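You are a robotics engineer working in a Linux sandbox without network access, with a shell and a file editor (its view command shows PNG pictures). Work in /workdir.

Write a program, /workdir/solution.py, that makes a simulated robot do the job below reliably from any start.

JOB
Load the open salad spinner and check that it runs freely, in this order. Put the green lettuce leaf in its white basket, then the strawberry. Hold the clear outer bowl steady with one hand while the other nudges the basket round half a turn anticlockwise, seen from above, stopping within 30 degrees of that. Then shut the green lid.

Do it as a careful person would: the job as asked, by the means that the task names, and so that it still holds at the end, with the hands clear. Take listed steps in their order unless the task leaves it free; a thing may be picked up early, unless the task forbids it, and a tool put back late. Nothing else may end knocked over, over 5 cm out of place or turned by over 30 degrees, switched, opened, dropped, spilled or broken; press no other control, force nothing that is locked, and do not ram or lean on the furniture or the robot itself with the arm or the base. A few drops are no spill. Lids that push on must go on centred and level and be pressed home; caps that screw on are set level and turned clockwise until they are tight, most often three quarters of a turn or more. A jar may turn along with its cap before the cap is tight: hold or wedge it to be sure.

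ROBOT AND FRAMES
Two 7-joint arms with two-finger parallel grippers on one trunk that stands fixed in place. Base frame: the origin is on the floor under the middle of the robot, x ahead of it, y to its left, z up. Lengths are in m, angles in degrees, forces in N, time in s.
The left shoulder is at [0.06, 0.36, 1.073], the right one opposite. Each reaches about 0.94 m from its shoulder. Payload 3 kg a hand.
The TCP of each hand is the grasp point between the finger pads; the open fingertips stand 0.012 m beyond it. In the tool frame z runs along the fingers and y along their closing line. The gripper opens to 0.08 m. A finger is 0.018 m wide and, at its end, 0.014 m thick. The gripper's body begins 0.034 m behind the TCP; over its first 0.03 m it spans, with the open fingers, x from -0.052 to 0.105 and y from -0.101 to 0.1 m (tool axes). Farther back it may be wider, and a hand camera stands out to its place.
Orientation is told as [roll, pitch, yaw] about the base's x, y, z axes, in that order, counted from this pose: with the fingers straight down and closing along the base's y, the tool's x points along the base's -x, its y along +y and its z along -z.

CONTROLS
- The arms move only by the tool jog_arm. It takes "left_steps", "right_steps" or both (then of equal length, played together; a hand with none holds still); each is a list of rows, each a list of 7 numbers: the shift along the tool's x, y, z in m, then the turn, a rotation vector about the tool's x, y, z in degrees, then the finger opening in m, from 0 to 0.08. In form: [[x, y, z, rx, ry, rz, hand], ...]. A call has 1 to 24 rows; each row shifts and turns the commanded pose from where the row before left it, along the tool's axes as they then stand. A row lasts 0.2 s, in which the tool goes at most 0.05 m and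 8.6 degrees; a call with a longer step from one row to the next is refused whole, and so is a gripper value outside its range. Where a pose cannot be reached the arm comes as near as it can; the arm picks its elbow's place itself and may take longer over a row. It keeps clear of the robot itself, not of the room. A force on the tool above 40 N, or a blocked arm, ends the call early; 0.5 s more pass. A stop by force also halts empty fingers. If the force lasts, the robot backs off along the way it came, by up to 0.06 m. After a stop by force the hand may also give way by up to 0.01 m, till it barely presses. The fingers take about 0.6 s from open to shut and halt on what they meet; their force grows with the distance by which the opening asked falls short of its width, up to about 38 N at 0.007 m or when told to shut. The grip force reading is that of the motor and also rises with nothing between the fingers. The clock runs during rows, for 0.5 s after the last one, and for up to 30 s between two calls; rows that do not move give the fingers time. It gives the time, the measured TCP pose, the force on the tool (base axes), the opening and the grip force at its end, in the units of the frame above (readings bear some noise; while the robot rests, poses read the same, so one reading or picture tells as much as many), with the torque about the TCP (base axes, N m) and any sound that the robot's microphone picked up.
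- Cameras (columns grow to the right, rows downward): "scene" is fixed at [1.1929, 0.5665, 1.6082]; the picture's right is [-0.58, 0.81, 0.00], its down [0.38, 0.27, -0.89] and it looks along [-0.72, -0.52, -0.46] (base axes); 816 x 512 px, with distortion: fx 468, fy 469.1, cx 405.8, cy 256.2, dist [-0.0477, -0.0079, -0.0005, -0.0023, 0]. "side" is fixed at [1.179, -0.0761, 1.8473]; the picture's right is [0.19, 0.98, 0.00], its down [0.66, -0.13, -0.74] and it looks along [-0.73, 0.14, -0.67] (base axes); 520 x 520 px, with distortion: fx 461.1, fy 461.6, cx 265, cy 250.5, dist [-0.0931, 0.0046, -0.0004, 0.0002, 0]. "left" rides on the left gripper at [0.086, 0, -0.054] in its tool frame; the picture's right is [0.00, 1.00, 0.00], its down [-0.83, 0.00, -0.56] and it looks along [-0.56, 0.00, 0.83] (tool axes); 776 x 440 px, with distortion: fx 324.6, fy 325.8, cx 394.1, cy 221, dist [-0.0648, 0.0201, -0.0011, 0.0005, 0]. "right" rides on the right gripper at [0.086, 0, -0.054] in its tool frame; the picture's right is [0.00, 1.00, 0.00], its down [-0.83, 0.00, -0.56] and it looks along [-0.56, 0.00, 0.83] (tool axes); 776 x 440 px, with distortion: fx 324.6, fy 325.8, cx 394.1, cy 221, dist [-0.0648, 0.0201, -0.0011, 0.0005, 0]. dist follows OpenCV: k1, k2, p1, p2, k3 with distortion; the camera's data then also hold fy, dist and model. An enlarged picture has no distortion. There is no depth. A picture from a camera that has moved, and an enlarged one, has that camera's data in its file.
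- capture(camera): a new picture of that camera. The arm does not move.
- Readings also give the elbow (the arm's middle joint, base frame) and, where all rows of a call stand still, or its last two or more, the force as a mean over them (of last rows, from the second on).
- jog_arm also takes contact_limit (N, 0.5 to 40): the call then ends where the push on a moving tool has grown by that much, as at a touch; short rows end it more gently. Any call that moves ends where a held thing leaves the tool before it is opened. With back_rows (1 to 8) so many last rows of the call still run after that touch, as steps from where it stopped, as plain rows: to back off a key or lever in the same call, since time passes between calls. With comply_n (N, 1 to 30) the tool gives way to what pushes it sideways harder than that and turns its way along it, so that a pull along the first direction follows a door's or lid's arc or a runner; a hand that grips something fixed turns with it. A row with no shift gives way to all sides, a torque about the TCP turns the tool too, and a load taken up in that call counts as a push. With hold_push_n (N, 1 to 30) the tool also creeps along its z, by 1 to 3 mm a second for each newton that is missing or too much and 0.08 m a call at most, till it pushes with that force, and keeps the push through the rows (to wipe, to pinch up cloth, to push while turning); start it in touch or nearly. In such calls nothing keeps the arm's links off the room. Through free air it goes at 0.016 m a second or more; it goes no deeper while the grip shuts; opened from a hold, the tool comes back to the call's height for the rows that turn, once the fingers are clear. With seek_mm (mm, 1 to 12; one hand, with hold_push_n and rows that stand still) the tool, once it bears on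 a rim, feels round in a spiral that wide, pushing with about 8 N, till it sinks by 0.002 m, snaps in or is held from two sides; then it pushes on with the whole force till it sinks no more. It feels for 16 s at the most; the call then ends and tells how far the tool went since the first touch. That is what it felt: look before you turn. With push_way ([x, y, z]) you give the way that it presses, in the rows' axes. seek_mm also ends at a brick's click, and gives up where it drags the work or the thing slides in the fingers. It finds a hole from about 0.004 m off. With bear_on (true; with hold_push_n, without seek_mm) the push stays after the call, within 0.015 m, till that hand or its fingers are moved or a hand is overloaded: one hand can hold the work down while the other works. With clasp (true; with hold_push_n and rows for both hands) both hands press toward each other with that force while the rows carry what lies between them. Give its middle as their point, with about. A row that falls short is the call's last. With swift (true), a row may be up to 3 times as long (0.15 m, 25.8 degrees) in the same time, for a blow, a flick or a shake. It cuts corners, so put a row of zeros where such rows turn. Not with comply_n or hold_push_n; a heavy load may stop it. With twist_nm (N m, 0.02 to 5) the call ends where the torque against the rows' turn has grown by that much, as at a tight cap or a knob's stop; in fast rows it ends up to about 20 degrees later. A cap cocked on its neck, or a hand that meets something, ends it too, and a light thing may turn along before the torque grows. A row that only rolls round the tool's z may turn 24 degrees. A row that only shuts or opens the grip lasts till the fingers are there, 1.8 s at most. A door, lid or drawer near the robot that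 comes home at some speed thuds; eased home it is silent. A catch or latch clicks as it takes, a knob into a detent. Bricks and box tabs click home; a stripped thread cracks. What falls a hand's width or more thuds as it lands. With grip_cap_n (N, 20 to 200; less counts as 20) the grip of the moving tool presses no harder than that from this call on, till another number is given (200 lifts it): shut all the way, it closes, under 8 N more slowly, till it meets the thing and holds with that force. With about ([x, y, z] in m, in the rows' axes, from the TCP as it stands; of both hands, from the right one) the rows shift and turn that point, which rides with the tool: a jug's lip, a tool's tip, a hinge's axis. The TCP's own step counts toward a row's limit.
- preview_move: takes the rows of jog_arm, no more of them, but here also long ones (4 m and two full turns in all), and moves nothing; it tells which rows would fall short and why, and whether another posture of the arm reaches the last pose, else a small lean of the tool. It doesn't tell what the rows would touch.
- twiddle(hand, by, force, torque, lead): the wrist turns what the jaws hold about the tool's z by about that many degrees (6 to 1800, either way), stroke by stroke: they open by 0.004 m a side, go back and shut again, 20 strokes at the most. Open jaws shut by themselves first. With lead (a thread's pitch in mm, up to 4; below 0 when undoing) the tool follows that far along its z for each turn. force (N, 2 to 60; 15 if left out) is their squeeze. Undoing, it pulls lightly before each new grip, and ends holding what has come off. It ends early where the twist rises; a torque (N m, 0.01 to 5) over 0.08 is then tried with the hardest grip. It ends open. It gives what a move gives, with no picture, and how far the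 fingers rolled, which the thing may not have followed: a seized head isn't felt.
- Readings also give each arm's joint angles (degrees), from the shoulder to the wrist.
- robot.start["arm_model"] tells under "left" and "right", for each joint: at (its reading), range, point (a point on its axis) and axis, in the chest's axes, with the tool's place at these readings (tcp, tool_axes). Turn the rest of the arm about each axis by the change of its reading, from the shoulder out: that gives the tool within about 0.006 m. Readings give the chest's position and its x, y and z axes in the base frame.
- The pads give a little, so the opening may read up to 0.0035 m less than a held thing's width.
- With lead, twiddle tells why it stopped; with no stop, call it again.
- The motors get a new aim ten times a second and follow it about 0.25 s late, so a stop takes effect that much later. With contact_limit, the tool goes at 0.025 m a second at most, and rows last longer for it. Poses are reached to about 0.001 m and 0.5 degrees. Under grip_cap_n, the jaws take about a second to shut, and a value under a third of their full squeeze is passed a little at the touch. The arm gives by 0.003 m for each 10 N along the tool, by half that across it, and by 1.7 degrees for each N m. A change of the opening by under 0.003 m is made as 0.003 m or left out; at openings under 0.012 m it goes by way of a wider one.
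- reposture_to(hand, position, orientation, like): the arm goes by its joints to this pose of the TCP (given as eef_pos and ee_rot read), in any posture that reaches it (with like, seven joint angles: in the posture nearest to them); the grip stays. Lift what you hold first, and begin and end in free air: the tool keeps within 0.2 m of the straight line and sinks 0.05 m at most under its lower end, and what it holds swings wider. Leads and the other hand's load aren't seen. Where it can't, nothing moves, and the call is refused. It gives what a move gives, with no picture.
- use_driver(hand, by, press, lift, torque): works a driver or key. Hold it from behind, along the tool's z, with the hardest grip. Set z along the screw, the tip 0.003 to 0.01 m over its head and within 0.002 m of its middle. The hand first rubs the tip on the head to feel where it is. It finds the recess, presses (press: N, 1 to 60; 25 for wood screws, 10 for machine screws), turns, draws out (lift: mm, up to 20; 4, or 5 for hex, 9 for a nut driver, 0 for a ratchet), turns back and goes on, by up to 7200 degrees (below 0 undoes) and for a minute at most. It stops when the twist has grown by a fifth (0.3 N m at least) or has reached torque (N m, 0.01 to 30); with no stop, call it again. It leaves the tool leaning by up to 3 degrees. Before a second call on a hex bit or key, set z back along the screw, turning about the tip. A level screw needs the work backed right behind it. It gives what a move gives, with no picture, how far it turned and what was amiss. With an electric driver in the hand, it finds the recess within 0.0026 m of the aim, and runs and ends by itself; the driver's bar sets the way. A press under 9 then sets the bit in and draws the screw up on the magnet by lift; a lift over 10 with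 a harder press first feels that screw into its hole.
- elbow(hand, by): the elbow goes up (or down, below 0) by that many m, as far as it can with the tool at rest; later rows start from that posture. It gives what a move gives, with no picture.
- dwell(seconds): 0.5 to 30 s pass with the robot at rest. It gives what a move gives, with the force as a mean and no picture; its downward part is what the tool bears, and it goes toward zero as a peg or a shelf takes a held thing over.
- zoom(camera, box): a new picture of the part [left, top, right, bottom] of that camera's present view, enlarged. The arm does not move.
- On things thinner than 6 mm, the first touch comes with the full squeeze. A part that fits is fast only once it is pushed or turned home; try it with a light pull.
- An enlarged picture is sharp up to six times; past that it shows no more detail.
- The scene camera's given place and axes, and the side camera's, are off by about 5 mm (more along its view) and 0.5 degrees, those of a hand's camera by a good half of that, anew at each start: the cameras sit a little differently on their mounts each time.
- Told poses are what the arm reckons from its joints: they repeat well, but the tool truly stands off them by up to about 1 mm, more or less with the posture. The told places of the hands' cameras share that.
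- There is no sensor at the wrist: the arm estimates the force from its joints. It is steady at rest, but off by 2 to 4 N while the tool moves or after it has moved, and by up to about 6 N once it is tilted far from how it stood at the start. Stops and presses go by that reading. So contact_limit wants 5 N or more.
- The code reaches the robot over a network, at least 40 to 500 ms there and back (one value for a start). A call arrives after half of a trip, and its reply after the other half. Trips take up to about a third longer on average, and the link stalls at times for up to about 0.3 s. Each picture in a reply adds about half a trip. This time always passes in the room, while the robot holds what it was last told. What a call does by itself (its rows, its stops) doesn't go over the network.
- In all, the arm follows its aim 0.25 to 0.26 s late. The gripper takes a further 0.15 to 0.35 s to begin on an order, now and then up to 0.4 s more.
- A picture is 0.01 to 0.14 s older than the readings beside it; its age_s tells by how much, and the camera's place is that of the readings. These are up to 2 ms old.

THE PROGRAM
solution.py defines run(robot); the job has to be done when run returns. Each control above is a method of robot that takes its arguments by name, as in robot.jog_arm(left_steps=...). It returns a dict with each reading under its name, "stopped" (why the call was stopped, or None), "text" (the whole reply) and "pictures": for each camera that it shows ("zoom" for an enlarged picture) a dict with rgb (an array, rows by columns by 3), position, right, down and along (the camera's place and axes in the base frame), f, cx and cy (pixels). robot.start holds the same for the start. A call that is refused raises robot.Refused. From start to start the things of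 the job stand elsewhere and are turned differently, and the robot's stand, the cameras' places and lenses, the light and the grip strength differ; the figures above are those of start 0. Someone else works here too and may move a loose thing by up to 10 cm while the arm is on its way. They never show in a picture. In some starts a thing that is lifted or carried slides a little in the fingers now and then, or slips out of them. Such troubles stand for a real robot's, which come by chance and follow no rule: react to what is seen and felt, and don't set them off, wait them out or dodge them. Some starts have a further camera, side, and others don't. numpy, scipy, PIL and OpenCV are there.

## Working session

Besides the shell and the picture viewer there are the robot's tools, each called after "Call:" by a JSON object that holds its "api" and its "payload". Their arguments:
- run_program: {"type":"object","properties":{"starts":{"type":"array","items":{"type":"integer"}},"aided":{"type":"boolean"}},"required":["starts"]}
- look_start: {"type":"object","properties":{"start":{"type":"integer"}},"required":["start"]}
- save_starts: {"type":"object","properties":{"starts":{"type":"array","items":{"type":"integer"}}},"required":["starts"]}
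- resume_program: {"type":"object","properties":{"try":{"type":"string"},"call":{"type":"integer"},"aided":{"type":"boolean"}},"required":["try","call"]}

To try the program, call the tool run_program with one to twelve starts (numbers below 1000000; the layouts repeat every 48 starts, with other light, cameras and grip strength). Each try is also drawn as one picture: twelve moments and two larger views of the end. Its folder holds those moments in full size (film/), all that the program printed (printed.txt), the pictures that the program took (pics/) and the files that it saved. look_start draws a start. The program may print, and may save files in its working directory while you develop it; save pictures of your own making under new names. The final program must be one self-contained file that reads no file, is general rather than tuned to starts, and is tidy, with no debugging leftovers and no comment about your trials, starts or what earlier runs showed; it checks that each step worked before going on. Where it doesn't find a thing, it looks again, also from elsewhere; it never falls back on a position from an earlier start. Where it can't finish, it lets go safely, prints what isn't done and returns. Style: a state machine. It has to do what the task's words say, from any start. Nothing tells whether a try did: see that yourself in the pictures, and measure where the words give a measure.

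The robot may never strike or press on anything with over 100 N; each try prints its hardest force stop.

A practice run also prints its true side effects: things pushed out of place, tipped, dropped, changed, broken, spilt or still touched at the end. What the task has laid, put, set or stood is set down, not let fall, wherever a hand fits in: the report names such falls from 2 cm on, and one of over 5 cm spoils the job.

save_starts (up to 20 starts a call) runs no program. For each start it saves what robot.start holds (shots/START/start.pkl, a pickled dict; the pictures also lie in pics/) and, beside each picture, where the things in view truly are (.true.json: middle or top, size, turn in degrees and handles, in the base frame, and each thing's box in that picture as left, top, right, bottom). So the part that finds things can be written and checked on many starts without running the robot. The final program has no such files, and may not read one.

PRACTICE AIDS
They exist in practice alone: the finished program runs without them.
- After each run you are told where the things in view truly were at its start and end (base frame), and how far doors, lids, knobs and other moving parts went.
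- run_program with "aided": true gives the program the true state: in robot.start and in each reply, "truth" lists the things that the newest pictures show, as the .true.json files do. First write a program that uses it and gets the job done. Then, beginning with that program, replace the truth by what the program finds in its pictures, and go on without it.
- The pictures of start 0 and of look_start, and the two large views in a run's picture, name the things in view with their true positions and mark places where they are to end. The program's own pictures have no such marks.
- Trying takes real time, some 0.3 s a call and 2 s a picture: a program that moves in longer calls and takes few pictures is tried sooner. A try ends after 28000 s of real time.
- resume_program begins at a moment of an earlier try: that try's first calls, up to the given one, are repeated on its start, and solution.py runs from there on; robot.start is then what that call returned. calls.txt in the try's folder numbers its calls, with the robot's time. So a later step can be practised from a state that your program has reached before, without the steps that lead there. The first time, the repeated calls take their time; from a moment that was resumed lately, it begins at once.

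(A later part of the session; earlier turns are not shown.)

```bash
cd /workdir && cat src/a_base.py && cat grips.sh show.sh && cat runs/062_start648/printed.txt | cut -c1-220 | head -120
```

```text
"""Load a salad spinner, turn its basket half a turn while holding the bowl, and shut the lid.

The job is a state machine (class Job).  It rests on a model of the spinner that is fitted to the
pictures, and on a model of the arms with which every move is checked before it is made.
Lengths are in metres and angles in radians, unless a name or a comment says otherwise.
"""
from collections import Counter
from dataclasses import dataclass, replace

import cv2
import numpy as np
from scipy.ndimage import map_coordinates
from scipy.sparse.csgraph import dijkstra
from scipy.spatial.distance import cdist
from scipy.spatial.transform import Rotation

HANDS = ("left", "right")
X, Y, Z = IDENTITY = np.eye(3)
FINGERS_DOWN = np.diag([-1.0, 1.0, -1.0])
rad = np.radians

# Heights in the base frame and sizes of the things.
COUNTER_Z = 0.900
FLOOR_Z = 0.916                       # the basket's floor
RING_R, RING_Z = 0.1045, 1.0133       # the middle of the basket's top ring
RING_TOP = 1.015
RIM_R, RIM_Z = 0.120, 1.020           # the middle of the bowl's wall, at its rim
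WALL_LEAN, FLAT = rad(11.8), rad(30)  # the wall is made of twelve flats, with a corner at the hinge
HINGE_R, HINGE_Z = 0.135, 1.026
LID_R, LID_HALF, LID_OPEN = 0.125, 0.005, rad(105)
TAB_END, TAB_WIDTH = 0.283, 0.050     # the lid's tab: its end from the hinge, and its width
FINGERTIP, FINGER_HALF = 0.0115, 0.009


@dataclass(frozen=True)
class Food:
    name: str
    length: float
    width: float
    height: float
    reach: float                      # from its widest place to its far end
    askew: float                      # how far off square to its length it is still gripped well

    def balls(self, seen):
        """Spheres (x, y, z, radius) that cover it where it was seen lying."""
        middle, end = seen.position + (self.height - self.width) / 2 * Z, self.reach - self.width / 2
        return beads((middle - end * heading(seen.axis), middle + end * heading(seen.axis), self.width / 2, 3))

    def has_moved(self, before, now):
        along, across, _ = np.abs((now.position - before.position) @ turn(Z, before.axis))
        swung = abs(now.axis - before.axis) * (self.reach - self.width / 2)
        return along > max(0.2 * self.length, 0.009) or across > 0.009 or swung > 0.01


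LEAF = Food("lettuce leaf", 0.088, 0.043, 0.009, 0.058, rad(12))
BERRY = Food("strawberry", 0.034, 0.031, 0.029, 0.019, rad(22))
BERRY_PROFILE = np.array([(-0.019, 0.002), (-0.0095, 0.0115), (0.001, 0.015), (0.007, 0.0143), (0.013, 0.0105)])
BERRY_CROWN = 0.015                   # where its sepals sit on its axis; the profile gives radii along that axis


class Trouble(Exception):
    """A step did not work as planned."""


# ---------------------------------------------------------------- geometry

def norm(v):
    return np.sqrt(np.einsum("...i,...i->...", v, v))


def unit(v):
    return v / (norm(v)[..., None] + 1e-12)


def wrap(angle):
    return (angle + np.pi) % (2 * np.pi) - np.pi


def heading(angle):
    """The level unit vector at this angle from the base's x."""
    return np.stack([np.cos(angle), np.sin(angle), np.zeros_like(angle)], -1)


def turn(axis, angle):
    """Rotation matrices about one unit axis."""
    x, y, z = axis
    k, angle = np.array([[0, -z, y], [z, 0, -x], [-y, x, 0]]), np.asarray(angle)[..., None, None]
    return IDENTITY + np.sin(angle) * k + (1 - np.cos(angle)) * (k @ k)


def apply(rot, v):
    return np.einsum("...ij,...j->...i", rot, v)


def grid(*axes):
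    return np.stack(np.meshgrid(*axes, indexing="ij"), -1).reshape(-1, len(axes))


def to_segment(points, a, b):
    a, way = np.asarray(a), np.subtract(b, a)
    along = np.clip((points - a) @ way / (way @ way), 0, 1)
    return norm(points - a - along[..., None] * way)


def to_box(*excess):
    """Signed distance to a box, from how far a point lies outside it along each axis."""
    outside = np.sqrt(sum(np.maximum(e, 0) ** 2 for e in excess))
    return outside + np.minimum(np.maximum.reduce(excess), 0)


def beads(*strings):
    """Spheres (x, y, z, radius) set along lines, each given as (from, to, radius, count)."""
    return np.vstack([np.c_[np.linspace(a, b, count), np.full(count, r)] for a, b, r, count in strings])


def lid_frame(centre, facing, angle):
    """Hinge point, and the axes from hinge to tab, along the hinge and out of the lid's top."""
    out, angle = heading(facing), np.asarray(angle)[..., None]
    hinge = centre + HINGE_R * out + HINGE_Z * Z
    radial = np.sin(angle) * Z - np.cos(angle) * out
    return hinge, radial, np.cross(out, Z), np.cos(angle) * Z + np.sin(angle) * out


@dataclass(frozen=True)
class Spinner:
    centre: np.ndarray                # the basket's axis, at z = 0
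    facing: float                     # the direction from there to the hinge
    lid: float = LID_OPEN

    def frame(self, angle=None):
        return lid_frame(self.centre, self.facing, self.lid if angle is None else angle)

    def is_like(self, other):
        return (norm(self.centre - other.centre) < 0.012 and abs(wrap(self.facing - other.facing)) < rad(4)
                and abs(self.lid - other.lid) < rad(4))

    def to_bowl(self, points):
        d = points - self.centre
        section = np.stack([np.hypot(d[..., 0], d[..., 1]), d[..., 2]], -1)
        outer = to_segment(section, (0.098, COUNTER_Z), (RIM_R + 0.001, RIM_Z - 0.003))
        inner = to_segment(section, (0.083, FLOOR_Z), (RING_R, RING_TOP - 0.003))
        return np.minimum(outer, inner) - 0.004

    def to_lid(self, points, angle=None):
        """Distance to the lid with its hinge, tab and crank."""
        hinge, *axes = self.frame(angle)
        r, s, n = (np.einsum("...i,...i->...", points - hinge, axis) for axis in axes)
        s, from_middle = np.abs(s), np.hypot(r - HINGE_R, s)
        return np.minimum.reduce([
            to_box(from_middle - LID_R, np.abs(n) - LID_HALF - 0.001),
            to_box(np.abs(r - HINGE_R) - (TAB_END - HINGE_R), s - TAB_WIDTH / 2, np.abs(n) - LID_HALF),
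            to_box(np.hypot(r, n) - 0.018, s - 0.033),
            to_box(np.abs(r - 0.11) - 0.048, s - 0.022, np.abs(n - 0.017) - 0.016),
            to_box(np.hypot(r - 0.075, s) - 0.018, np.abs(n - 0.05) - 0.05)])

    def outlines(self):
        """Point sets whose hulls cover the opaque green parts, with some room to spare."""
        hinge, *axes = self.frame()
        a = np.linspace(0, 2 * np.pi, 24)
        disc = np.c_[HINGE_R + (LID_R + 0.008) * np.cos(a), (LID_R + 0.008) * np.sin(a), 0 * a]
        parts = (np.r_[disc + 0.012 * Z, disc - 0.012 * Z],
                 grid((0.25, TAB_END + 0.012), (-0.036, 0.036), (-0.014, 0.014)),
                 grid((-0.034, 0.02), (-0.042, 0.042), (-0.024, 0.024)))
        return [hinge + part @ np.array(axes) for part in parts]


#!/bin/bash
# gripper history round each food pick: gap:force
for r in "$@"; do echo "== $r"; awk '/^STATE (pick|place)/{if($2=="pick")printf "\n"; printf "[%s] ",$2; on=1; next} /^STATE/{on=0} /slipped|moved|between/{printf "<%s> ",$0} on && /gap/{for(i=1;i<=NF;i++) if($i=="gap"){split($(i+1),a,"/"); if(a[1]<0.05 && ($(i+2)>=0.25 || last)){printf "%s%.1f:%s%s ", ($3=="repost"?"r":""), a[1]*1000,$(i+2), ($0~/heard/?"(thud)":""); last=1} else last=0}}' $r/printed.txt; echo; done
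#!/bin/bash
# condensed log of a run
grep -v "repost" $1/printed.txt | grep -vE "^ +$|STATE choose" | awk '/jog_ar/ && !/stopped|heard|reach/ {next} {print}' | cut -c1-${2:-190}
        truth leaf ([0.826, -0.133, 0.904], 168.0, 0) | strawberry ([0.536, 0.407, 0.914], -174.0, 0) | spinner ([0.617, 0.041, 0.964], -177.0, 0) | basket -0.0 | lid 105.0
STATE survey 0.0
    spinner score 3.59
    spinner [0.6165 0.0476] -87.1 ERR [-0.5 -0.4] -0.5
    food lettuce leaf [ 0.8271 -0.1444] 85 w 2.92 eyes 3 ERR [  1.1 -11.4] 7
    food strawberry [0.5339 0.4077] 0 w 4.02 eyes 4 ERR [-2.1  0.7] 84
STATE pick 0.0
    plan grasping right cost 15.25 fault 0.0000 [ 2.615  0.894  0.    -0.     0.003 -0.002  0.008] [ -57.   86.   84.  102.  -74.   33. -198.]
    plan placing right cost 2.11 fault 0.0004 [ 1.934  0.163 -0.284  0.007  0.002  0.962] [ 13.  25.  32.  85. -31.  64. -59.]
    plan grasping left cost 21.83 fault 0.0431 [-2.58  -0.825  0.     0.005  0.008 -0.008  0.011] [ 16.  47.  19.  77.  38.  23. -70.]
        11.3 left repost at [0.3601 0.4393 1.464 ] off [ 0.4  0.4 -0.5] F [ 0.9 -0.6  0.6] gap 0.0801/0.0800 0.0 N 
        13.0 left repost at [0.2369 0.6144 1.4667] off [-0.9  0.4 -0.4] F [ 1.7 -0.1  1. ] gap 0.0801/0.0800 0.1 N 
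        14.4 right jog_ar at [ 0.3171 -0.1122  1.4552] off [0.  0.1 0. ] F [0.4 0.  0.9] gap 0.0801/0.0800 0.1 N 
        18.2 right repost at [ 0.4737 -0.1788  1.3891] off [-0.   0.2  0.4] F [-0.3  0.1 -1.1] gap 0.0801/0.0800 0.0 N 
        20.2 right repost at [ 0.5885 -0.3361  1.3148] off [ 0.  -0.1 -0. ] F [-0.5 -0.2  0.3] gap 0.0801/0.0800 0.0 N 
        23.0 right repost at [ 0.619  -0.5422  1.2458] off [-0.2 -0.1  0. ] F [ 0.5  0.8 -0.5] gap 0.0801/0.0800 0.0 N 
        24.6 right repost at [ 0.6895 -0.3977  1.206 ] off [ 0.9  1.1 -0.1] F [ 0.9 -0.9 -0.8] gap 0.0801/0.0800 0.0 N 
        26.4 right repost at [ 0.6839 -0.301   1.3343] off [0.2 0.2 0.6] F [ 1.   1.4 -1.1] gap 0.0801/0.0800 0.1 N 
        27.8 right repost at [ 0.7756 -0.3161  1.1756] off [0.3 0.  0.4] F [-1.3  0.   0.1] gap 0.0801/0.0800 0.0 N 
        29.9 right repost at [ 0.7781 -0.2102  0.9821] off [ 0.3 -0.1  0. ] F [ 0.3  0.9 -0.6] gap 0.0801/0.0800 0.1 N 
    food lettuce leaf [ 0.8234 -0.1428] 78 w 0.86 eyes 1 ERR [-2.6 -9.8] -0
    plan grasping right cost 11.29 fault 0.0004 [ 2.751  0.884  0.     0.    -0.008 -0.004  0.   ] [ -59.   87.   85.  104.  -74.   35. -198.]
        34.7 right jog_ar at [ 0.8057 -0.1682  0.9377] off [-0.1 -0.  -0.2] F [ 0.2 -0.4 -0.4] gap 0.0801/0.0800 0.1 N 
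    food lettuce leaf [ 0.8232 -0.143 ] 78 w 0.85 eyes 1 ERR [ -2.8 -10. ] -0
        36.9 right jog_ar at [ 0.8211 -0.146   0.9158] off [-0.1 -0.1  0.1] F [ 0.8 -1.2  1.2] gap 0.0801/0.0800 0.1 N 
        38.5 right jog_ar at [ 0.8212 -0.1461  0.9158] off [ 0.  -0.2  0.1] F [ 0.9 -1.2  1.2] gap 0.0651/0.0649 0.1 N 
        39.7 right jog_ar at [ 0.8212 -0.1461  0.9157] off [ 0.  -0.2 -0. ] F [ 0.9 -1.2  1.2] gap 0.0619/0.0625 0.1 N 
        40.9 right jog_ar at [ 0.8212 -0.1461  0.9157] off [ 0.  -0.2 -0. ] F [ 0.9 -1.1  1.1] gap 0.0592/0.0593 0.1 N 
        42.4 right jog_ar at [ 0.8212 -0.1461  0.9158] off [ 0.  -0.2  0.1] F [ 0.9 -1.1  1.1] gap 0.0640/0.0642 0.1 N 
        43.6 right jog_ar at [ 0.8212 -0.1461  0.9157] off [ 0.  -0.2 -0. ] F [ 0.9 -1.1  1.1] gap 0.0609/0.0614 0.2 N 
        44.8 right jog_ar at [ 0.8212 -0.1461  0.9158] off [ 0.  -0.2  0.1] F [ 0.9 -1.1  1.2] gap 0.0581/0.0583 0.0 N 
        46.4 right jog_ar at [ 0.8212 -0.1461  0.9158] off [ 0.  -0.2  0.1] F [ 0.9 -1.1  1.2] gap 0.0630/0.0631 0.0 N 
        47.6 right jog_ar at [ 0.8212 -0.1461  0.9157] off [ 0.  -0.2 -0. ] F [ 1.  -1.1  1.2] gap 0.0598/0.0604 0.0 N 
        48.8 right jog_ar at [ 0.8212 -0.1461  0.9157] off [ 0.  -0.2 -0. ] F [ 0.9 -1.1  1.2] gap 0.0570/0.0572 0.1 N 
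        50.4 right jog_ar at [ 0.8212 -0.1461  0.9157] off [ 0.  -0.2 -0. ] F [ 0.9 -1.1  1.2] gap 0.0619/0.0620 0.1 N 
        51.6 right jog_ar at [ 0.8212 -0.1461  0.9157] off [ 0.  -0.2 -0. ] F [ 0.9 -1.1  1.2] gap 0.0592/0.0593 0.0 N 
        52.7 right jog_ar at [ 0.8212 -0.1461  0.9157] off [ 0.  -0.2 -0. ] F [ 1.  -1.2  1.3] gap 0.0560/0.0566 0.1 N 
        54.3 right jog_ar at [ 0.8212 -0.1461  0.9157] off [ 0.  -0.2 -0. ] F [ 0.9 -1.2  1.2] gap 0.0609/0.0610 0.1 N 
        55.5 right jog_ar at [ 0.8212 -0.1461  0.9157] off [ 0.  -0.2 -0. ] F [ 0.9 -1.2  1.2] gap 0.0581/0.0583 0.0 N 
        56.7 right jog_ar at [ 0.8212 -0.1461  0.9157] off [ 0.  -0.2 -0. ] F [ 0.9 -1.1  1.2] gap 0.0549/0.0555 0.0 N 
        58.1 right jog_ar at [ 0.8212 -0.1461  0.9157] off [ 0.  -0.2 -0. ] F [ 0.9 -1.2  1.2] gap 0.0598/0.0599 0.0 N 
        59.3 right jog_ar at [ 0.8212 -0.1461  0.9157] off [ 0.  -0.2 -0. ] F [ 0.9 -1.2  1.2] gap 0.0570/0.0572 0.1 N 
        60.5 right jog_ar at [ 0.8212 -0.1461  0.9157] off [ 0.  -0.2 -0. ] F [ 1.  -1.2  1.2] gap 0.0539/0.0544 0.2 N 
        62.0 right jog_ar at [ 0.8212 -0.1461  0.9157] off [ 0.  -0.2 -0. ] F [ 1.  -1.2  1.2] gap 0.0592/0.0589 0.1 N 
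        63.2 right jog_ar at [ 0.8212 -0.1461  0.9158] off [ 0.  -0.2  0.1] F [ 1.  -1.2  1.2] gap 0.0560/0.0566 0.1 N 
        64.4 right jog_ar at [ 0.8212 -0.1461  0.9157] off [ 0.  -0.2 -0. ] F [ 1.  -1.2  1.2] gap 0.0528/0.0534 0.0 N 
        66.0 right jog_ar at [ 0.8212 -0.1461  0.9158] off [ 0.  -0.2  0.1] F [ 1.  -1.2  1.2] gap 0.0581/0.0578 0.1 N 
        67.2 right jog_ar at [ 0.8212 -0.1461  0.9157] off [ 0.  -0.2 -0. ] F [ 1.1 -1.2  1.2] gap 0.0549/0.0555 0.0 N 
        68.4 right jog_ar at [ 0.8212 -0.1461  0.9157] off [ 0.  -0.2 -0. ] F [ 1.  -1.2  1.2] gap 0.0522/0.0523 0.0 N 
        70.0 right jog_ar at [ 0.8212 -0.1461  0.9157] off [ 0.  -0.2 -0. ] F [ 1.1 -1.1  1.2] gap 0.0570/0.0572 0.0 N 
        71.2 right jog_ar at [ 0.8212 -0.1461  0.9157] off [ 0.  -0.2 -0. ] F [ 1.  -1.1  1.2] gap 0.0539/0.0544 0.0 N 
        72.4 right jog_ar at [ 0.8212 -0.1461  0.9157] off [ 0.  -0.2 -0. ] F [ 1.  -1.1  1.2] gap 0.0511/0.0513 0.1 N 
        74.1 right jog_ar at [ 0.8212 -0.1461  0.9157] off [ 0.  -0.2 -0. ] F [ 1.  -1.1  1.2] gap 0.0560/0.0561 0.0 N 
        75.3 right jog_ar at [ 0.8212 -0.1461  0.9157] off [ 0.  -0.2 -0. ] F [ 1.  -1.1  1.2] gap 0.0528/0.0534 0.0 N 
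        76.5 right jog_ar at [ 0.8212 -0.1461  0.9157] off [ 0.  -0.2 -0. ] F [ 1.  -1.1  1.2] gap 0.0500/0.0502 0.0 N 
        77.9 right jog_ar at [ 0.8212 -0.1461  0.9157] off [ 0.  -0.2 -0. ] F [ 1.  -1.2  1.2] gap 0.0549/0.0550 0.0 N 
        79.1 right jog_ar at [ 0.8212 -0.1461  0.9157] off [ 0.  -0.2 -0. ] F [ 1.  -1.2  1.2] gap 0.0522/0.0523 0.0 N 
        80.3 right jog_ar at [ 0.8212 -0.1461  0.9157] off [ 0.  -0.2 -0. ] F [ 1.  -1.1  1.2] gap 0.0490/0.0496 0.0 N 
        81.8 right jog_ar at [ 0.8212 -0.1461  0.9157] off [ 0.  -0.2 -0. ] F [ 1.1 -1.1  1.2] gap 0.0539/0.0540 0.1 N 
        83.0 right jog_ar at [ 0.8212 -0.1461  0.9158] off [ 0.  -0.2  0.1] F [ 1.  -1.1  1.2] gap 0.0511/0.0513 0.2 N 
        84.2 right jog_ar at [ 0.8212 -0.1461  0.9157] off [ 0.  -0.2 -0. ] F [ 1.  -1.1  1.2] gap 0.0479/0.0485 0.0 N 
        85.6 right jog_ar at [ 0.8212 -0.1461  0.9157] off [ 0.  -0.2 -0. ] F [ 1.  -1.1  1.2] gap 0.0528/0.0529 0.0 N 
        86.8 right jog_ar at [ 0.8212 -0.1461  0.9157] off [ 0.  -0.2 -0. ] F [ 1.1 -1.1  1.2] gap 0.0500/0.0502 0.0 N 
        88.0 right jog_ar at [ 0.8212 -0.1461  0.9157] off [ 0.  -0.2 -0. ] F [ 1.  -1.1  1.1] gap 0.0469/0.0474 0.0 N 
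        89.5 right jog_ar at [ 0.8212 -0.1461  0.9157] off [ 0.  -0.2 -0. ] F [ 1.1 -1.1  1.1] gap 0.0522/0.0519 0.0 N 
        90.7 right jog_ar at [ 0.8212 -0.1461  0.9157] off [ 0.  -0.2 -0. ] F [ 1.1 -1.2  1.1] gap 0.0490/0.0496 0.1 N 
        92.0 right jog_ar at [ 0.8212 -0.1461  0.9157] off [ 0.  -0.2 -0. ] F [ 1.1 -1.1  1.1] gap 0.0458/0.0464 0.1 N 
        93.5 right jog_ar at [ 0.8212 -0.1461  0.9158] off [ 0.  -0.2  0.1] F [ 1.  -1.1  1.1] gap 0.0511/0.0508 0.1 N 
        94.7 right jog_ar at [ 0.8212 -0.1461  0.9158] off [ 0.  -0.2  0.1] F [ 1.1 -1.1  1.1] gap 0.0479/0.0485 0.0 N 
        95.9 right jog_ar at [ 0.8212 -0.1461  0.9157] off [ 0.  -0.2 -0. ] F [ 1.1 -1.1  1.1] gap 0.0451/0.0453 0.1 N 
        97.3 right jog_ar at [ 0.8212 -0.1461  0.9158] off [ 0.  -0.2  0.1] F [ 1.1 -1.1  1.1] gap 0.0500/0.0501 0.2 N 
        98.5 right jog_ar at [ 0.8212 -0.1461  0.9158] off [ 0.  -0.2  0.1] F [ 1.1 -1.1  1.1] gap 0.0469/0.0474 0.1 N 
        99.7 right jog_ar at [ 0.8212 -0.1461  0.9158] off [ 0.  -0.2  0.1] F [ 1.1 -1.1  1.1] gap 0.0441/0.0443 0.1 N 
       101.1 right jog_ar at [ 0.8212 -0.1461  0.9158] off [ 0.  -0.2  0.1] F [ 1.1 -1.1  1.2] gap 0.0490/0.0491 0.0 N 
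       102.3 right jog_ar at [ 0.8212 -0.1461  0.9157] off [ 0.  -0.2 -0. ] F [ 1.1 -1.   1.1] gap 0.0458/0.0464 0.0 N 
       103.4 right jog_ar at [ 0.8212 -0.1461  0.9157] off [ 0.  -0.2 -0. ] F [ 1.1 -1.1  1.1] gap 0.0430/0.0432 0.0 N 
       105.0 right jog_ar at [ 0.8212 -0.1461  0.9158] off [ 0.  -0.2  0.1] F [ 1.1 -1.1  1.1] gap 0.0479/0.0480 0.1 N 
       106.2 right jog_ar at [ 0.8212 -0.1461  0.9158] off [ 0.  -0.2  0.1] F [ 1.1 -1.1  1.1] gap 0.0451/0.0453 0.0 N 
       107.4 right jog_ar at [ 0.8212 -0.1461  0.9157] off [ 0.  -0.2 -0. ] F [ 1.1 -1.2  1.1] gap 0.0420/0.0425 0.1 N 
       108.8 right jog_ar at [ 0.8212 -0.1461  0.9157] off [ 0.  -0.2 -0. ] F [ 1.1 -1.1  1.1] gap 0.0469/0.0470 0.0 N 
       110.0 right jog_ar at [ 0.8212 -0.1461  0.9158] off [ 0.  -0.2  0.1] F [ 1.1 -1.1  1.1] gap 0.0441/0.0443 0.0 N 
       111.2 right jog_ar at [ 0.8211 -0.1461  0.9157] off [-0.1 -0.2 -0. ] F [ 1.  -1.1  1.1] gap 0.0409/0.0415 0.3 N 
       112.7 right jog_ar at [ 0.8212 -0.1461  0.9158] off [ 0.  -0.2  0.1] F [ 1.1 -1.1  1.1] gap 0.0462/0.0459 0.0 N 
       113.9 right jog_ar at [ 0.8212 -0.1461  0.9157] off [ 0.  -0.2 -0. ] F [ 1.1 -1.1  1.1] gap 0.0430/0.0436 0.1 N 
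       115.1 right jog_ar at [ 0.8212 -0.1461  0.9158] off [ 0.  -0.2  0.1] F [ 1.  -1.2  1. ] gap 0.0403/0.0404 0.1 N 
       116.5 right jog_ar at [ 0.8212 -0.1461  0.9157] off [ 0.  -0.2 -0. ] F [ 1.1 -1.1  1. ] gap 0.0451/0.0453 0.0 N 
       117.7 right jog_ar at [ 0.8212 -0.1461  0.9157] off [ 0.  -0.2 -0. ] F [ 1.1 -1.1  1.1] gap 0.0423/0.0425 0.0 N 
       118.9 right jog_ar at [ 0.8212 -0.1461  0.9158] off [ 0.  -0.2  0.1] F [ 1.1 -1.1  1.1] gap 0.0392/0.0397 0.0 N 
       120.3 right jog_ar at [ 0.8212 -0.1461  0.9158] off [ 0.  -0.2  0.1] F [ 1.1 -1.1  1.1] gap 0.0441/0.0442 0.1 N 
       121.5 right jog_ar at [ 0.8212 -0.1461  0.9157] off [ 0.  -0.2 -0. ] F [ 1.2 -1.1  1.2] gap 0.0413/0.0415 0.1 N 
       122.7 right jog_ar at [ 0.8211 -0.1461  0.9158] off [-0.1 -0.2  0.1] F [ 1.1 -1.1  1.3] gap 0.0381/0.0387 0.3 N 
       124.1 right jog_ar at [ 0.8212 -0.1461  0.9158] off [ 0.  -0.2  0.1] F [ 1.2 -1.1  1.1] gap 0.0430/0.0431 0.1 N 
       125.2 right jog_ar at [ 0.8212 -0.1461  0.9158] off [ 0.  -0.2  0.1] F [ 1.1 -1.1  1.1] gap 0.0403/0.0404 0.0 N 
       126.4 right jog_ar at [ 0.8211 -0.1461  0.9158] off [-0.1 -0.2  0.1] F [ 1.1 -1.2  1.3] gap 0.0374/0.0377 0.3 N 
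       128.0 right jog_ar at [ 0.8212 -0.1462  0.9159] off [ 0.  -0.3  0.2] F [ 1.2 -1.1  1.1] gap 0.0423/0.0424 0.1 N 
       129.2 right jog_ar at [ 0.8211 -0.1461  0.9158] off [-0.1 -0.2  0.1] F [ 1.2 -1.1  1.1] gap 0.0392/0.0397 0.0 N 
       130.4 right jog_ar at [ 0.8211 -0.1462  0.9159] off [-0.1 -0.3  0.2] F [ 1.2 -1.2  1.1] gap 0.0364/0.0366 0.2 N 
       132.0 right jog_ar at [ 0.8212 -0.1462  0.9159] off [ 0.  -0.3  0.2] F [ 1.3 -1.1  1.1] gap 0.0413/0.0414 0.1 N 
       133.2 right jog_ar at [ 0.8211 -0.1461  0.9159] off [-0.1 -0.2  0.2] F [ 1.2 -1.1  1. ] gap 0.0381/0.0387 0.0 N 
       134.4 right jog_ar at [ 0.8211 -0.1462  0.9159] off [-0.1 -0.3  0.2] F [ 0.9 -1.   1.8] gap 0.0353/0.0355 0.7 N 
        forces 0.7 0.6 0.1 0.1
pick: the lettuce leaf is not between the fingers
STATE recover 137.6
       139.0 right jog_ar at [ 0.8211 -0.1462  0.9159] off [-0.1 -0.3  0.2] F [ 1.1 -0.9  1.5] gap 0.0473/0.0473 0.0 N 
       141.6 right jog_ar at [ 0.7665 -0.2173  0.9799] off [-0.5  0.4  0.3] F [ 2.   1.6 -0.4] gap 0.0473/0.0473 0.0 N 
        truth leaf ([0.835, -0.116, 0.904], 165.0, 0)
STATE survey 141.6
    spinner score 1.19
    spinner [0.6165 0.0476] -87.1 ERR [-0.5 -0.4] -0.5
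    food lettuce leaf [ 0.833  -0.1249] 75 w 3.04 eyes 3 ERR [-2.  -8.9] -0
    food strawberry [0.5369 0.4052] 0 w 3.25 eyes 3 ERR [ 0.9 -1.8] 84
STATE pick 141.6
    plan grasping right cost 19.44 fault 0.0000 [ 2.604  0.883  0.    -0.005  0.005  0.027  0.017] [ -48.   66.   68.  100.  -64.   15. -185.]
    plan placing right cost 2.37 fault 0.0003 [ 1.616  0.214 -0.255  0.001  0.002  0.964] [ 30.  26.  13.  79. -26.  73. -46.]
    plan grasping left cost 22.07 fault 0.0370 [-2.372 -0.764  0.     0.001  0.023  0.004  0.039] [ 13.  54.  23.  72.  21.  23. -57.]
       151.1 left repost at [0.2378 0.6141 1.4667] off [ 0.   0.1 -0.4] F [ 0.5 -0.4 -0.2] gap 0.0801/0.0800 0.1 N 
       152.7 right jog_ar at [ 0.7666 -0.2173  0.9797] off [-0.4  0.4  0.1] F [ 1.1  1.1 -0.6] gap 0.0801/0.0800 0.1 N 
       154.1 right repost at [ 0.7983 -0.1993  0.9792] off [ 0.3 -0.   0. ] F [ 0.2  0.7 -0.5] gap 0.0801/0.0800 0.0 N 
    food lettuce leaf [ 0.8323 -0.1254] 75 w 0.85 eyes 1 ERR [-2.7 -9.4] -0
    plan grasping right cost 19.31 fault 0.0000 [ 2.604  0.883  0.    -0.005  0.005  0.027  0.017] [ -48.   66.   68.  100.  -64.   15. -185.]
```

```bash
cd /workdir && cat src/c_arm.py
```

```text
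# ---------------------------------------------------------------- the arms and what is round them

def mirrored(spheres, signs):
    return np.r_[spheres, spheres * (*signs, 1)]


# The right arm's links behind joints 3 to 6, from the shoulder, with the arm straight up.  The left is mirrored.
LINKS = {2: beads(((0, 0, 0.14), (0, 0, 0.22), 0.065, 2), ((0.05, 0.04, 0.28), (0.083, 0.055, 0.316), 0.062, 2)),
         3: beads(((0.083, -0.055, 0.316), (0.03, -0.025, 0.38), 0.062, 2), ((0, 0, 0.385), (0, 0, 0.48), 0.062, 3)),
         4: beads(((0, 0.025, 0.53), (0, 0.07, 0.57), 0.045, 2), ((0, 0.085, 0.61), (0, 0.09, 0.65), 0.036, 2),
                  ((0, 0.075, 0.70), (0, 0.03, 0.70), 0.056, 2)),
         5: beads(((0, -0.005, 0.70), (-0.045, 0, 0.70), 0.052, 2), ((-0.088, 0, 0.665), (-0.088, 0, 0.715), 0.054, 2))}
# The gripper without its fingers, in the tool frame.
PALM = np.r_[
    beads(((0, -0.084, -0.052), (0, 0.084, -0.052), 0.018, 13), ((0, -0.068, -0.09), (0, 0.068, -0.09), 0.03, 5),
          ((-0.036, 0, -0.061), (-0.036, 0, -0.072), 0.018, 2), ((0.045, 0, -0.098), (0.07, 0, -0.086), 0.016, 2),
          ((0.092, 0, -0.068), (0.092, 0, -0.068), 0.022, 1), ((0, 0, -0.125), (0, 0, -0.155), 0.048, 2)),
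    mirrored(beads(((0, 0.084, -0.068), (0, 0.084, -0.10), 0.0185, 3),
                   ((-0.011, 0.094, -0.042), (0.011, 0.094, -0.042), 0.006, 2),
                   ((-0.048, 0.012, -0.05), (-0.048, 0.012, -0.05), 0.005, 1)), (1, -1, 1))]
BULGE = beads(((-0.012, 0.06, -0.135), (0.012, 0.06, -0.135), 0.028, 2))      # on the left wrist; mirrored on the right
# The whole hand, coarsely.
HULL = beads(((0, -0.072, -0.072), (0, 0.072, -0.072), 0.044, 4), ((0.092, 0, -0.068), (0.092, 0, -0.068), 0.024, 1),
             ((0, 0, -0.135), (0, 0, -0.135), 0.06, 1), ((0, -0.015, -0.012), (0, 0.015, -0.012), 0.025, 2))
FINGER = beads(((0, 0.007, 0.003), (0, 0.008, -0.009), 0.009, 2), ((0, 0.013, -0.024), (0, 0.013, -0.024), 0.013, 1))
ROOMY_RANGES = rad([[-120, 120], [-85, 92], [-150, 150], [34, 165], [-155, 155], [-25, 170], [-200, 110]])


class Arm:
    """One arm's kinematics, for many postures at once."""

    def __init__(self, hand, start):
        model = start["arm_model"][hand]
        chest, axes = np.array(start["chest position"]), np.array(start["chest axes"])
        self.hand, self.side = hand, 1 if hand == "left" else -1
        self.points, self.axes = chest + np.array(model["point"]) @ axes, unit(np.array(model["axis"]) @ axes)
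        rots, shifts = self.frames(-rad(model["at"]))
        self.tcp = rots[6] @ (chest + np.array(model["tcp"]) @ axes) + shifts[6]
        self.tool = rots[6] @ (np.array(model["tool_axes"]) @ axes).T
        self.points, self.axes = apply(rots, self.points) + shifts, apply(rots, self.axes)
        self.shoulder = self.points[0]
        self.links = {joint: spheres * (1, -self.side, 1, 1) + (*self.shoulder, 0) for joint, spheres in LINKS.items()}
        self.palm = np.r_[PALM, BULGE * (1, self.side, 1, 1)]
        self.radii = np.concatenate([spheres[:, 3] for spheres in LINKS.values()])
        self.senses = np.sign(self.axes.sum(1))
        self.low, self.high = np.clip(ROOMY_RANGES.T, *rad(model["range"]).T)

    def frames(self, q):
        """The rotations and shifts that take each link from the straight arm to these postures."""
        rots, shifts = [np.eye(3)], [np.zeros(3)]
        for joint in range(7):
            rots.append(rots[-1] @ turn(self.axes[joint], q[..., joint]))
            shifts.append(shifts[-1] + (rots[-2] - rots[-1]) @ self.points[joint])
        return np.stack(rots[1:], -3), np.stack(shifts[1:], -2)

    def pose(self, q, frames=None):
        rots, shifts = frames or self.frames(q)
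        return rots[..., 6, :, :] @ self.tcp + shifts[..., 6, :], rots[..., 6, :, :] @ self.tool

    def reach(self, q, position, rot, steps, free=False):
        """Move postures to poses by the least joint motion.  Gives them, and by how much they miss."""
        for step in range(steps + 1):
            rots, shifts = self.frames(q)
            tcp, tool = self.pose(q, (rots, shifts))
            swing = np.cross(tool, rot, axis=-2).sum(-1) / 2
            angle = np.arctan2(norm(swing), ((tool * rot).sum((-1, -2)) - 1) / 2)
            error = np.concatenate([position - tcp, 0.2 * angle[..., None] * unit(swing)], -1)
            if step == steps:
                return q, norm(error)
            axes = apply(rots, self.axes)
            levers = tcp[..., None, :] - apply(rots, self.points) - shifts
            effect = np.concatenate([np.cross(axes, levers), 0.2 * axes], -1)
            damping = (1e-5 + 0.05 * norm(error) ** 2)[..., None, None] * np.eye(6)
            change = (effect @ np.linalg.solve(effect.swapaxes(-1, -2) @ effect + damping, error[..., None]))[..., 0]
            q = q + change if free else np.clip(q + change, self.low, self.high)

    def follow(self, q, positions, rots):
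        """The postures that jogging through these poses leads to, and the worst miss or overrun of a range."""
        postures, fault = [], 0
        for i in range(positions.shape[-2]):
            q, miss = self.reach(q, positions[..., i, :], rots[..., i, :, :], 2, free=True)
            postures.append(q)
            fault = np.maximum(fault, miss + 0.1 * np.maximum(self.low - q, q - self.high).max(-1).clip(0))
        return np.stack(postures, -2), fault

    def guesses(self, rng, positions):
        """Postures with the elbow up that point roughly at these places."""
        q = rng.normal(rad([0, 35, 0, 80, 0, 80, -45]), rad([30, 20, 45, 20, 60, 40, 90]), (len(positions), 7))
        way = positions - self.shoulder
        q[:, 0] += self.senses[0] * np.arctan2(way[:, 1], way[:, 0]) - 0.5 * q[:, 2]
        return np.clip(q, self.low, self.high)

    def spheres(self, q, *on_tool):
        """Centres and radii of the spheres round the links, and of each further set that rides on the tool."""
        rots, shifts = self.frames(q)
        tcp, tool = self.pose(q, (rots, shifts))
        links = np.concatenate([s[:, :3] @ rots[..., j, :, :].swapaxes(-1, -2) + shifts[..., j, None, :]
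                                for j, s in self.links.items()], -2)
        riders = [(s[:, :3] @ tool.swapaxes(-1, -2) + tcp[..., None, :], s[:, 3]) for s in on_tool]
        return [(links, self.radii), *riders]

    def outline(self, q):
        """Coarse spheres round the arm in one posture, or in several."""
        return np.vstack([np.c_[centres.reshape(-1, 3), np.resize(radii, centres.size // 3)]
                          for centres, radii in self.spheres(q, HULL)])


def to_spheres(points, spheres):
    if not len(spheres):
        return np.ones(points.shape[:-1])
    return (cdist(spheres[:, :3], points.reshape(-1, 3)) - spheres[:, 3:]).min(0).reshape(points.shape[:-1])


class World:
    """What one arm has to keep clear of.

    Beyond the job's things the counter bears others that are not modelled, so straying there counts as a risk.
    """
    TRUNK = np.r_[beads(((-0.05, 0, 0.8), (-0.05, 0, 1.45), 0.05, 9)),
                  beads(((-0.04, -0.06, 1.49), (-0.04, 0.06, 1.49), 0.06, 3)),
                  mirrored(beads(((0.06, 0.36, 0.85), (0.06, 0.36, 0.95), 0.09, 2)), (1, -1, 1))]
    CLUTTER_Z = COUNTER_Z + 0.26
    WAYS = heading(np.linspace(0, 2 * np.pi, 24, endpoint=False))

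    def __init__(self, arm, other_arm, spinner, lying=(), free_spots=()):
        self.arm, self.spinner = arm, spinner
        self.robot = np.r_[other_arm, self.TRUNK]
        self.lying = np.array(lying)
        free = np.array([[*arm.shoulder, 0.5], [*arm.shoulder * (1, -1, 1), 0.5], [*spinner.centre, LID_R + 0.06],
                         *([*spot, 0.06] for spot in free_spots)])
        self.bounds = (self.WAYS @ free[:, :3].T + free[:, 3]).max(1, keepdims=True)

    def stray(self, *parts):
        """How far these sets of spheres reach into space where other things may stand."""
        stray = 0
        for centres, radii in parts:
            beyond = (self.WAYS @ centres.reshape(-1, 3).T - self.bounds).max(0).reshape(centres.shape[:-1]) + radii
            depth = np.maximum(np.minimum(beyond, self.CLUTTER_Z - centres[..., 2] + radii), beyond - 0.17)
            stray = np.maximum(stray, depth.max(-1))
        return stray

    def judge(self, q, opening, load=(), touches="", lid=None, leeway=np.inf):
        """For each posture: the least room beyond the needed margins, and a cost for narrow or risky places."""
        fingers = np.vstack([mirrored(FINGER + (0, opening / 2, 0, 0), (1, -1, 1)), *load])
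        links, hull, palm, fingers = self.arm.spheres(q, HULL, self.arm.palm, fingers)
        lid = None if lid is None else lid[..., None]
        things = {"counter": lambda p: np.minimum(p[..., 2] - COUNTER_Z, to_spheres(p, self.lying) - 0.004),
                  "bowl": self.spinner.to_bowl, "lid": lambda p: self.spinner.to_lid(p, lid) - 0.005}

        def room(part, *distances):
            return np.minimum.reduce([(distance(part[0]) - part[1]).min(-1) for distance in distances])

        untouched = [distance for name, distance in things.items() if name != touches]
        close = np.minimum(room(palm, *things.values()), room(fingers, *untouched)) - 0.003
        wide = np.minimum.reduce([room(links, things["counter"]) - 0.022,
                                  room(links, things["bowl"], things["lid"]) - 0.010,
                                  room(hull, lambda p: norm(p - self.arm.shoulder) - 0.16),
                                  *(room(part, lambda p: to_spheres(p, self.robot)) - 0.02 for part in (links, hull))])
        stray = self.stray(links, hull)
        unease = 0.6 * np.exp(-close.clip(0) / 0.005) + 1.5 * np.exp(-wide.clip(0) / 0.015) + (stray / 0.03) ** 2
        return np.minimum.reduce([close, wide, leeway - stray]), unease


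# ---------------------------------------------------------------- planning

@dataclass(frozen=True)
class Move:
    """A family of tool paths.  path(*numbers) gives positions, rotations and a cost of its own."""
    path: object
    bounds: list
    opening: float
    load: object = ()                 # spheres round what the fingers hold (tool frame)
    touches: str = ""                 # what the fingers may touch
    lid: object = None                # gives the lid's angles along the path, where the move changes them
    leeway: float = np.inf            # how far the arm may stray


@dataclass(frozen=True)
class Plan:
    hand: str
    numbers: np.ndarray
    positions: np.ndarray
    rots: np.ndarray
    postures: np.ndarray
    cost: float
    fault: float                      # by how much it misses a pose or cuts into a margin

    @property
    def sound(self):
        return self.fault < 0.0006

    @property
    def usable(self):
        return self.fault < 0.004

    @property
    def rank(self):
        return self.cost if self.sound else 1000 + self.fault


def joint_rank(plans):
    """Orders sets of plans by their worst fault, and the sound ones by cost."""
    return max(0 if plan.sound else plan.fault for plan in plans), sum(plan.cost for plan in plans)


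def effort(change):
    return norm(change * (1.0, 1.0, 0.8, 0.8, 0.5, 0.5, 0.3))


def assess(world, move, numbers, seeds, present, steps):
    """Plans for these members of a move's family, each begun in the posture that its seed leads to."""
    positions, rots, cost = move.path(*numbers.T)
    first, _ = world.arm.reach(seeds, positions[:, 0], rots[:, 0], steps)
    postures, fault = world.arm.follow(first, positions, rots)
    slack, unease = np.full(len(numbers), -0.1), np.zeros(len(numbers))
    near = np.flatnonzero(fault <= max(0.03, np.quantile(fault, 0.1)))
    lid = move.lid and move.lid(*numbers[near].T)
    room, narrow = world.judge(postures[near], move.opening, move.load, move.touches, lid, move.leeway)
    slack[near], unease[near] = room.min(1), narrow.max(1) + 0.6 * np.exp(-room[:, 0].clip(0) / 0.015)
    cost = cost + unease + 0.25 * effort(first - present) + 0.3 * effort(np.diff(postures, axis=1)).sum(1)
    fault = fault + (-slack).clip(0)
    return [Plan(world.arm.hand, *plan) for plan in zip(numbers, positions, rots, postures, cost, fault)]


def sample(world, move, present, rng, fine=150):
    """Plans from all over a move's family, the most promising first.  A fault is fined at that rate."""
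    low, high = np.array(move.bounds).T
    numbers = rng.uniform(low, high, (2000, len(low)))
    plans = assess(world, move, numbers, world.arm.guesses(rng, move.path(*numbers.T)[0][:, 0]), present, 14)
    return sorted(plans, key=lambda plan: plan.cost + fine * plan.fault)


def refine(world, move, leaders, present, rng, fine=150, spread=0.12):
    """The best plan that an evolution strategy finds from these; the weaker lines die out on the way."""
    low, high = np.array(move.bounds).T
    scale = np.r_[np.minimum(high - low, 2.0), 3.0]      # the last number swivels the elbow
    tribes = [(0.0, plan.numbers, plan.postures[0], spread ** 2 * np.eye(len(scale))) for plan in leaders]
    fittest = []
    for generation in range(32):
        if generation in (6, 12, 20):
            tribes = sorted(tribes, key=lambda tribe: tribe[0])[:(len(tribes) + 1) // 2]
            if generation > 6 and min(plan.rank for plan in fittest) < 1.2:
                break
        size = min(256 // len(tribes), 48)
        _, means, postures, spreads = (np.array(part) for part in zip(*tribes))
        steps = rng.normal(size=(len(tribes), size, len(scale))) @ np.linalg.cholesky(spreads).swapaxes(1, 2)
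        numbers = (means[:, None] + steps[..., :-1] * scale[:-1]).clip(low, high).reshape(-1, len(low))
        seeds = (postures[:, None] + steps[..., -1:] * scale[-1] * np.eye(7)[2]).reshape(-1, 7)
        plans = assess(world, move, numbers, seeds, present, 5)
        fittest.append(min(plans, key=lambda plan: plan.rank))
        fitness = np.reshape([plan.cost + fine * 1.1 ** (generation + 3) * plan.fault for plan in plans], (-1, size))
        for i, elite in enumerate(np.argsort(fitness)[:, :size // 4]):
            chosen = [plans[i * size + k] for k in elite]
            tribes[i] = (fitness[i, elite].mean(), np.mean([plan.numbers for plan in chosen], 0), chosen[0].postures[0],
                         0.65 * spreads[i] + 0.38 * steps[i, elite].T @ steps[i, elite] / len(elite))
    return min(fittest, key=lambda plan: plan.rank)


def search(world, move, present, rng):
    """The best plan for a move, from leaders in unlike postures.  A hard move gets further goes."""
    best = None
    for fine, good_enough in ((150, 4), (300, 1000), (3000, 1000), (3000, np.inf)):
        leaders = []
        for plan in sample(world, move, present, rng, fine)[:300]:
            if len(leaders) < 16 and all(effort(plan.postures[0] - other.postures[0]) > 0.45 for other in leaders):
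                leaders.append(plan)
        best = min(filter(None, (best, refine(world, move, leaders, present, rng, fine))), key=lambda plan: plan.rank)
        if best.rank < good_enough or best.fault > 0.03:
            return best


def route(world, start, goal, rng, opening, load=()):
    """Postures from start to goal, joined by straight joint moves that keep clear.  None if none is found."""
    arm = world.arm
    ends = np.array([start, goal])
    least = min(0.006, world.judge(ends, opening, load)[0].min() - 0.002)
    places = arm.pose(ends)[0] + 1e-6 * np.eye(2, 3)

    def risk(q):
        room, unease = world.judge(q, opening, load)
        tcp, tool = arm.pose(q)
        cost = unease + 6 * np.exp(-room.clip(0) / 0.015) + 2 * (1 + tool[..., 2, 2])
        if len(load):                 # carry it low, and over the counter between the two ends
            cost = cost + (to_segment(tcp, *places) / 0.1) ** 2
        return np.where(room >= least, cost, np.inf)

    def cheapest(nodes, joins):
        """The cheapest chain from the first node to the last along these joins, with its price."""
        i, j = np.nonzero(np.triu(joins | joins.T, 1))
        lengths, prices = effort(nodes[j] - nodes[i]), np.zeros(joins.shape)
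        for part in np.array_split(np.arange(len(i)), len(i) // 300 + 1):
            counts = (lengths[part] / 0.035).astype(int) + 2
            q = np.vstack([np.linspace(nodes[i[k]], nodes[j[k]], count) for k, count in zip(part, counts)])
            risks = np.add.reduceat(risk(q), np.cumsum(counts) - counts) / counts
            prices[i[part], j[part]] = np.where(np.isfinite(risks), 0.25 + lengths[part] * (1 + risks), 0)
        reached, before = dijkstra(prices, directed=False, indices=len(nodes) - 1, return_predecessors=True)
        chain = [0]
        while before[chain[-1]] >= 0:
            chain.append(before[chain[-1]])
        return nodes[chain], reached[0]

    def shortened(chain):
        """The chain, improved by trying postures near it."""
        for spread in (0.15, 0.08):
            nodes = np.repeat(chain, [1] + [9] * (len(chain) - 2) + [1], 0)
            loose = np.r_[False, (np.diff(nodes, axis=0) == 0).all(1)]
            nodes[loose] = (nodes[loose] + spread * rng.normal(size=nodes[loose].shape)).clip(arm.low, arm.high)
            stage = np.cumsum(~loose)
            chain, _ = cheapest(nodes, np.isin(stage[:, None] - stage, (1, 2)) | np.outer(~loose, ~loose))
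        return chain

    chain, price = cheapest(ends, np.ones((2, 2), bool))
    if price < 0.4 + 2 * effort(goal - start):
        return chain
    for count, spread in ((150, 0.05), (500, 0.13), (800, 0.16), (1200, 0.22)):
        share = rng.uniform(-0.2, 1.2, (count, 1)).clip(0, 1)
        scatter = spread * rng.random((count, 1)) * rng.normal(0, (2, 2, 3, 2, 3, 3, 7), (count, 7))
        aside = spread * np.c_[rng.normal(0, 0.8, (count, 2)), rng.uniform(-0.3, 3, count)]
        nodes = (start + share * (goal - start) + scatter).clip(arm.low, arm.high)
        nodes = arm.reach(nodes, places[0] + share * (places[1] - places[0]) + aside, arm.pose(nodes)[1], 6)[0]
        nodes = np.r_[[start], nodes[np.isfinite(risk(nodes))], [goal]]
        order = np.argsort(np.argsort(effort(nodes[:, None] - nodes)))
        chain, price = cheapest(nodes, order <= np.r_[100, np.full(len(nodes) - 2, 7), 100][:, None])
        if np.isfinite(price):
            return shortened(chain)
    return None
```

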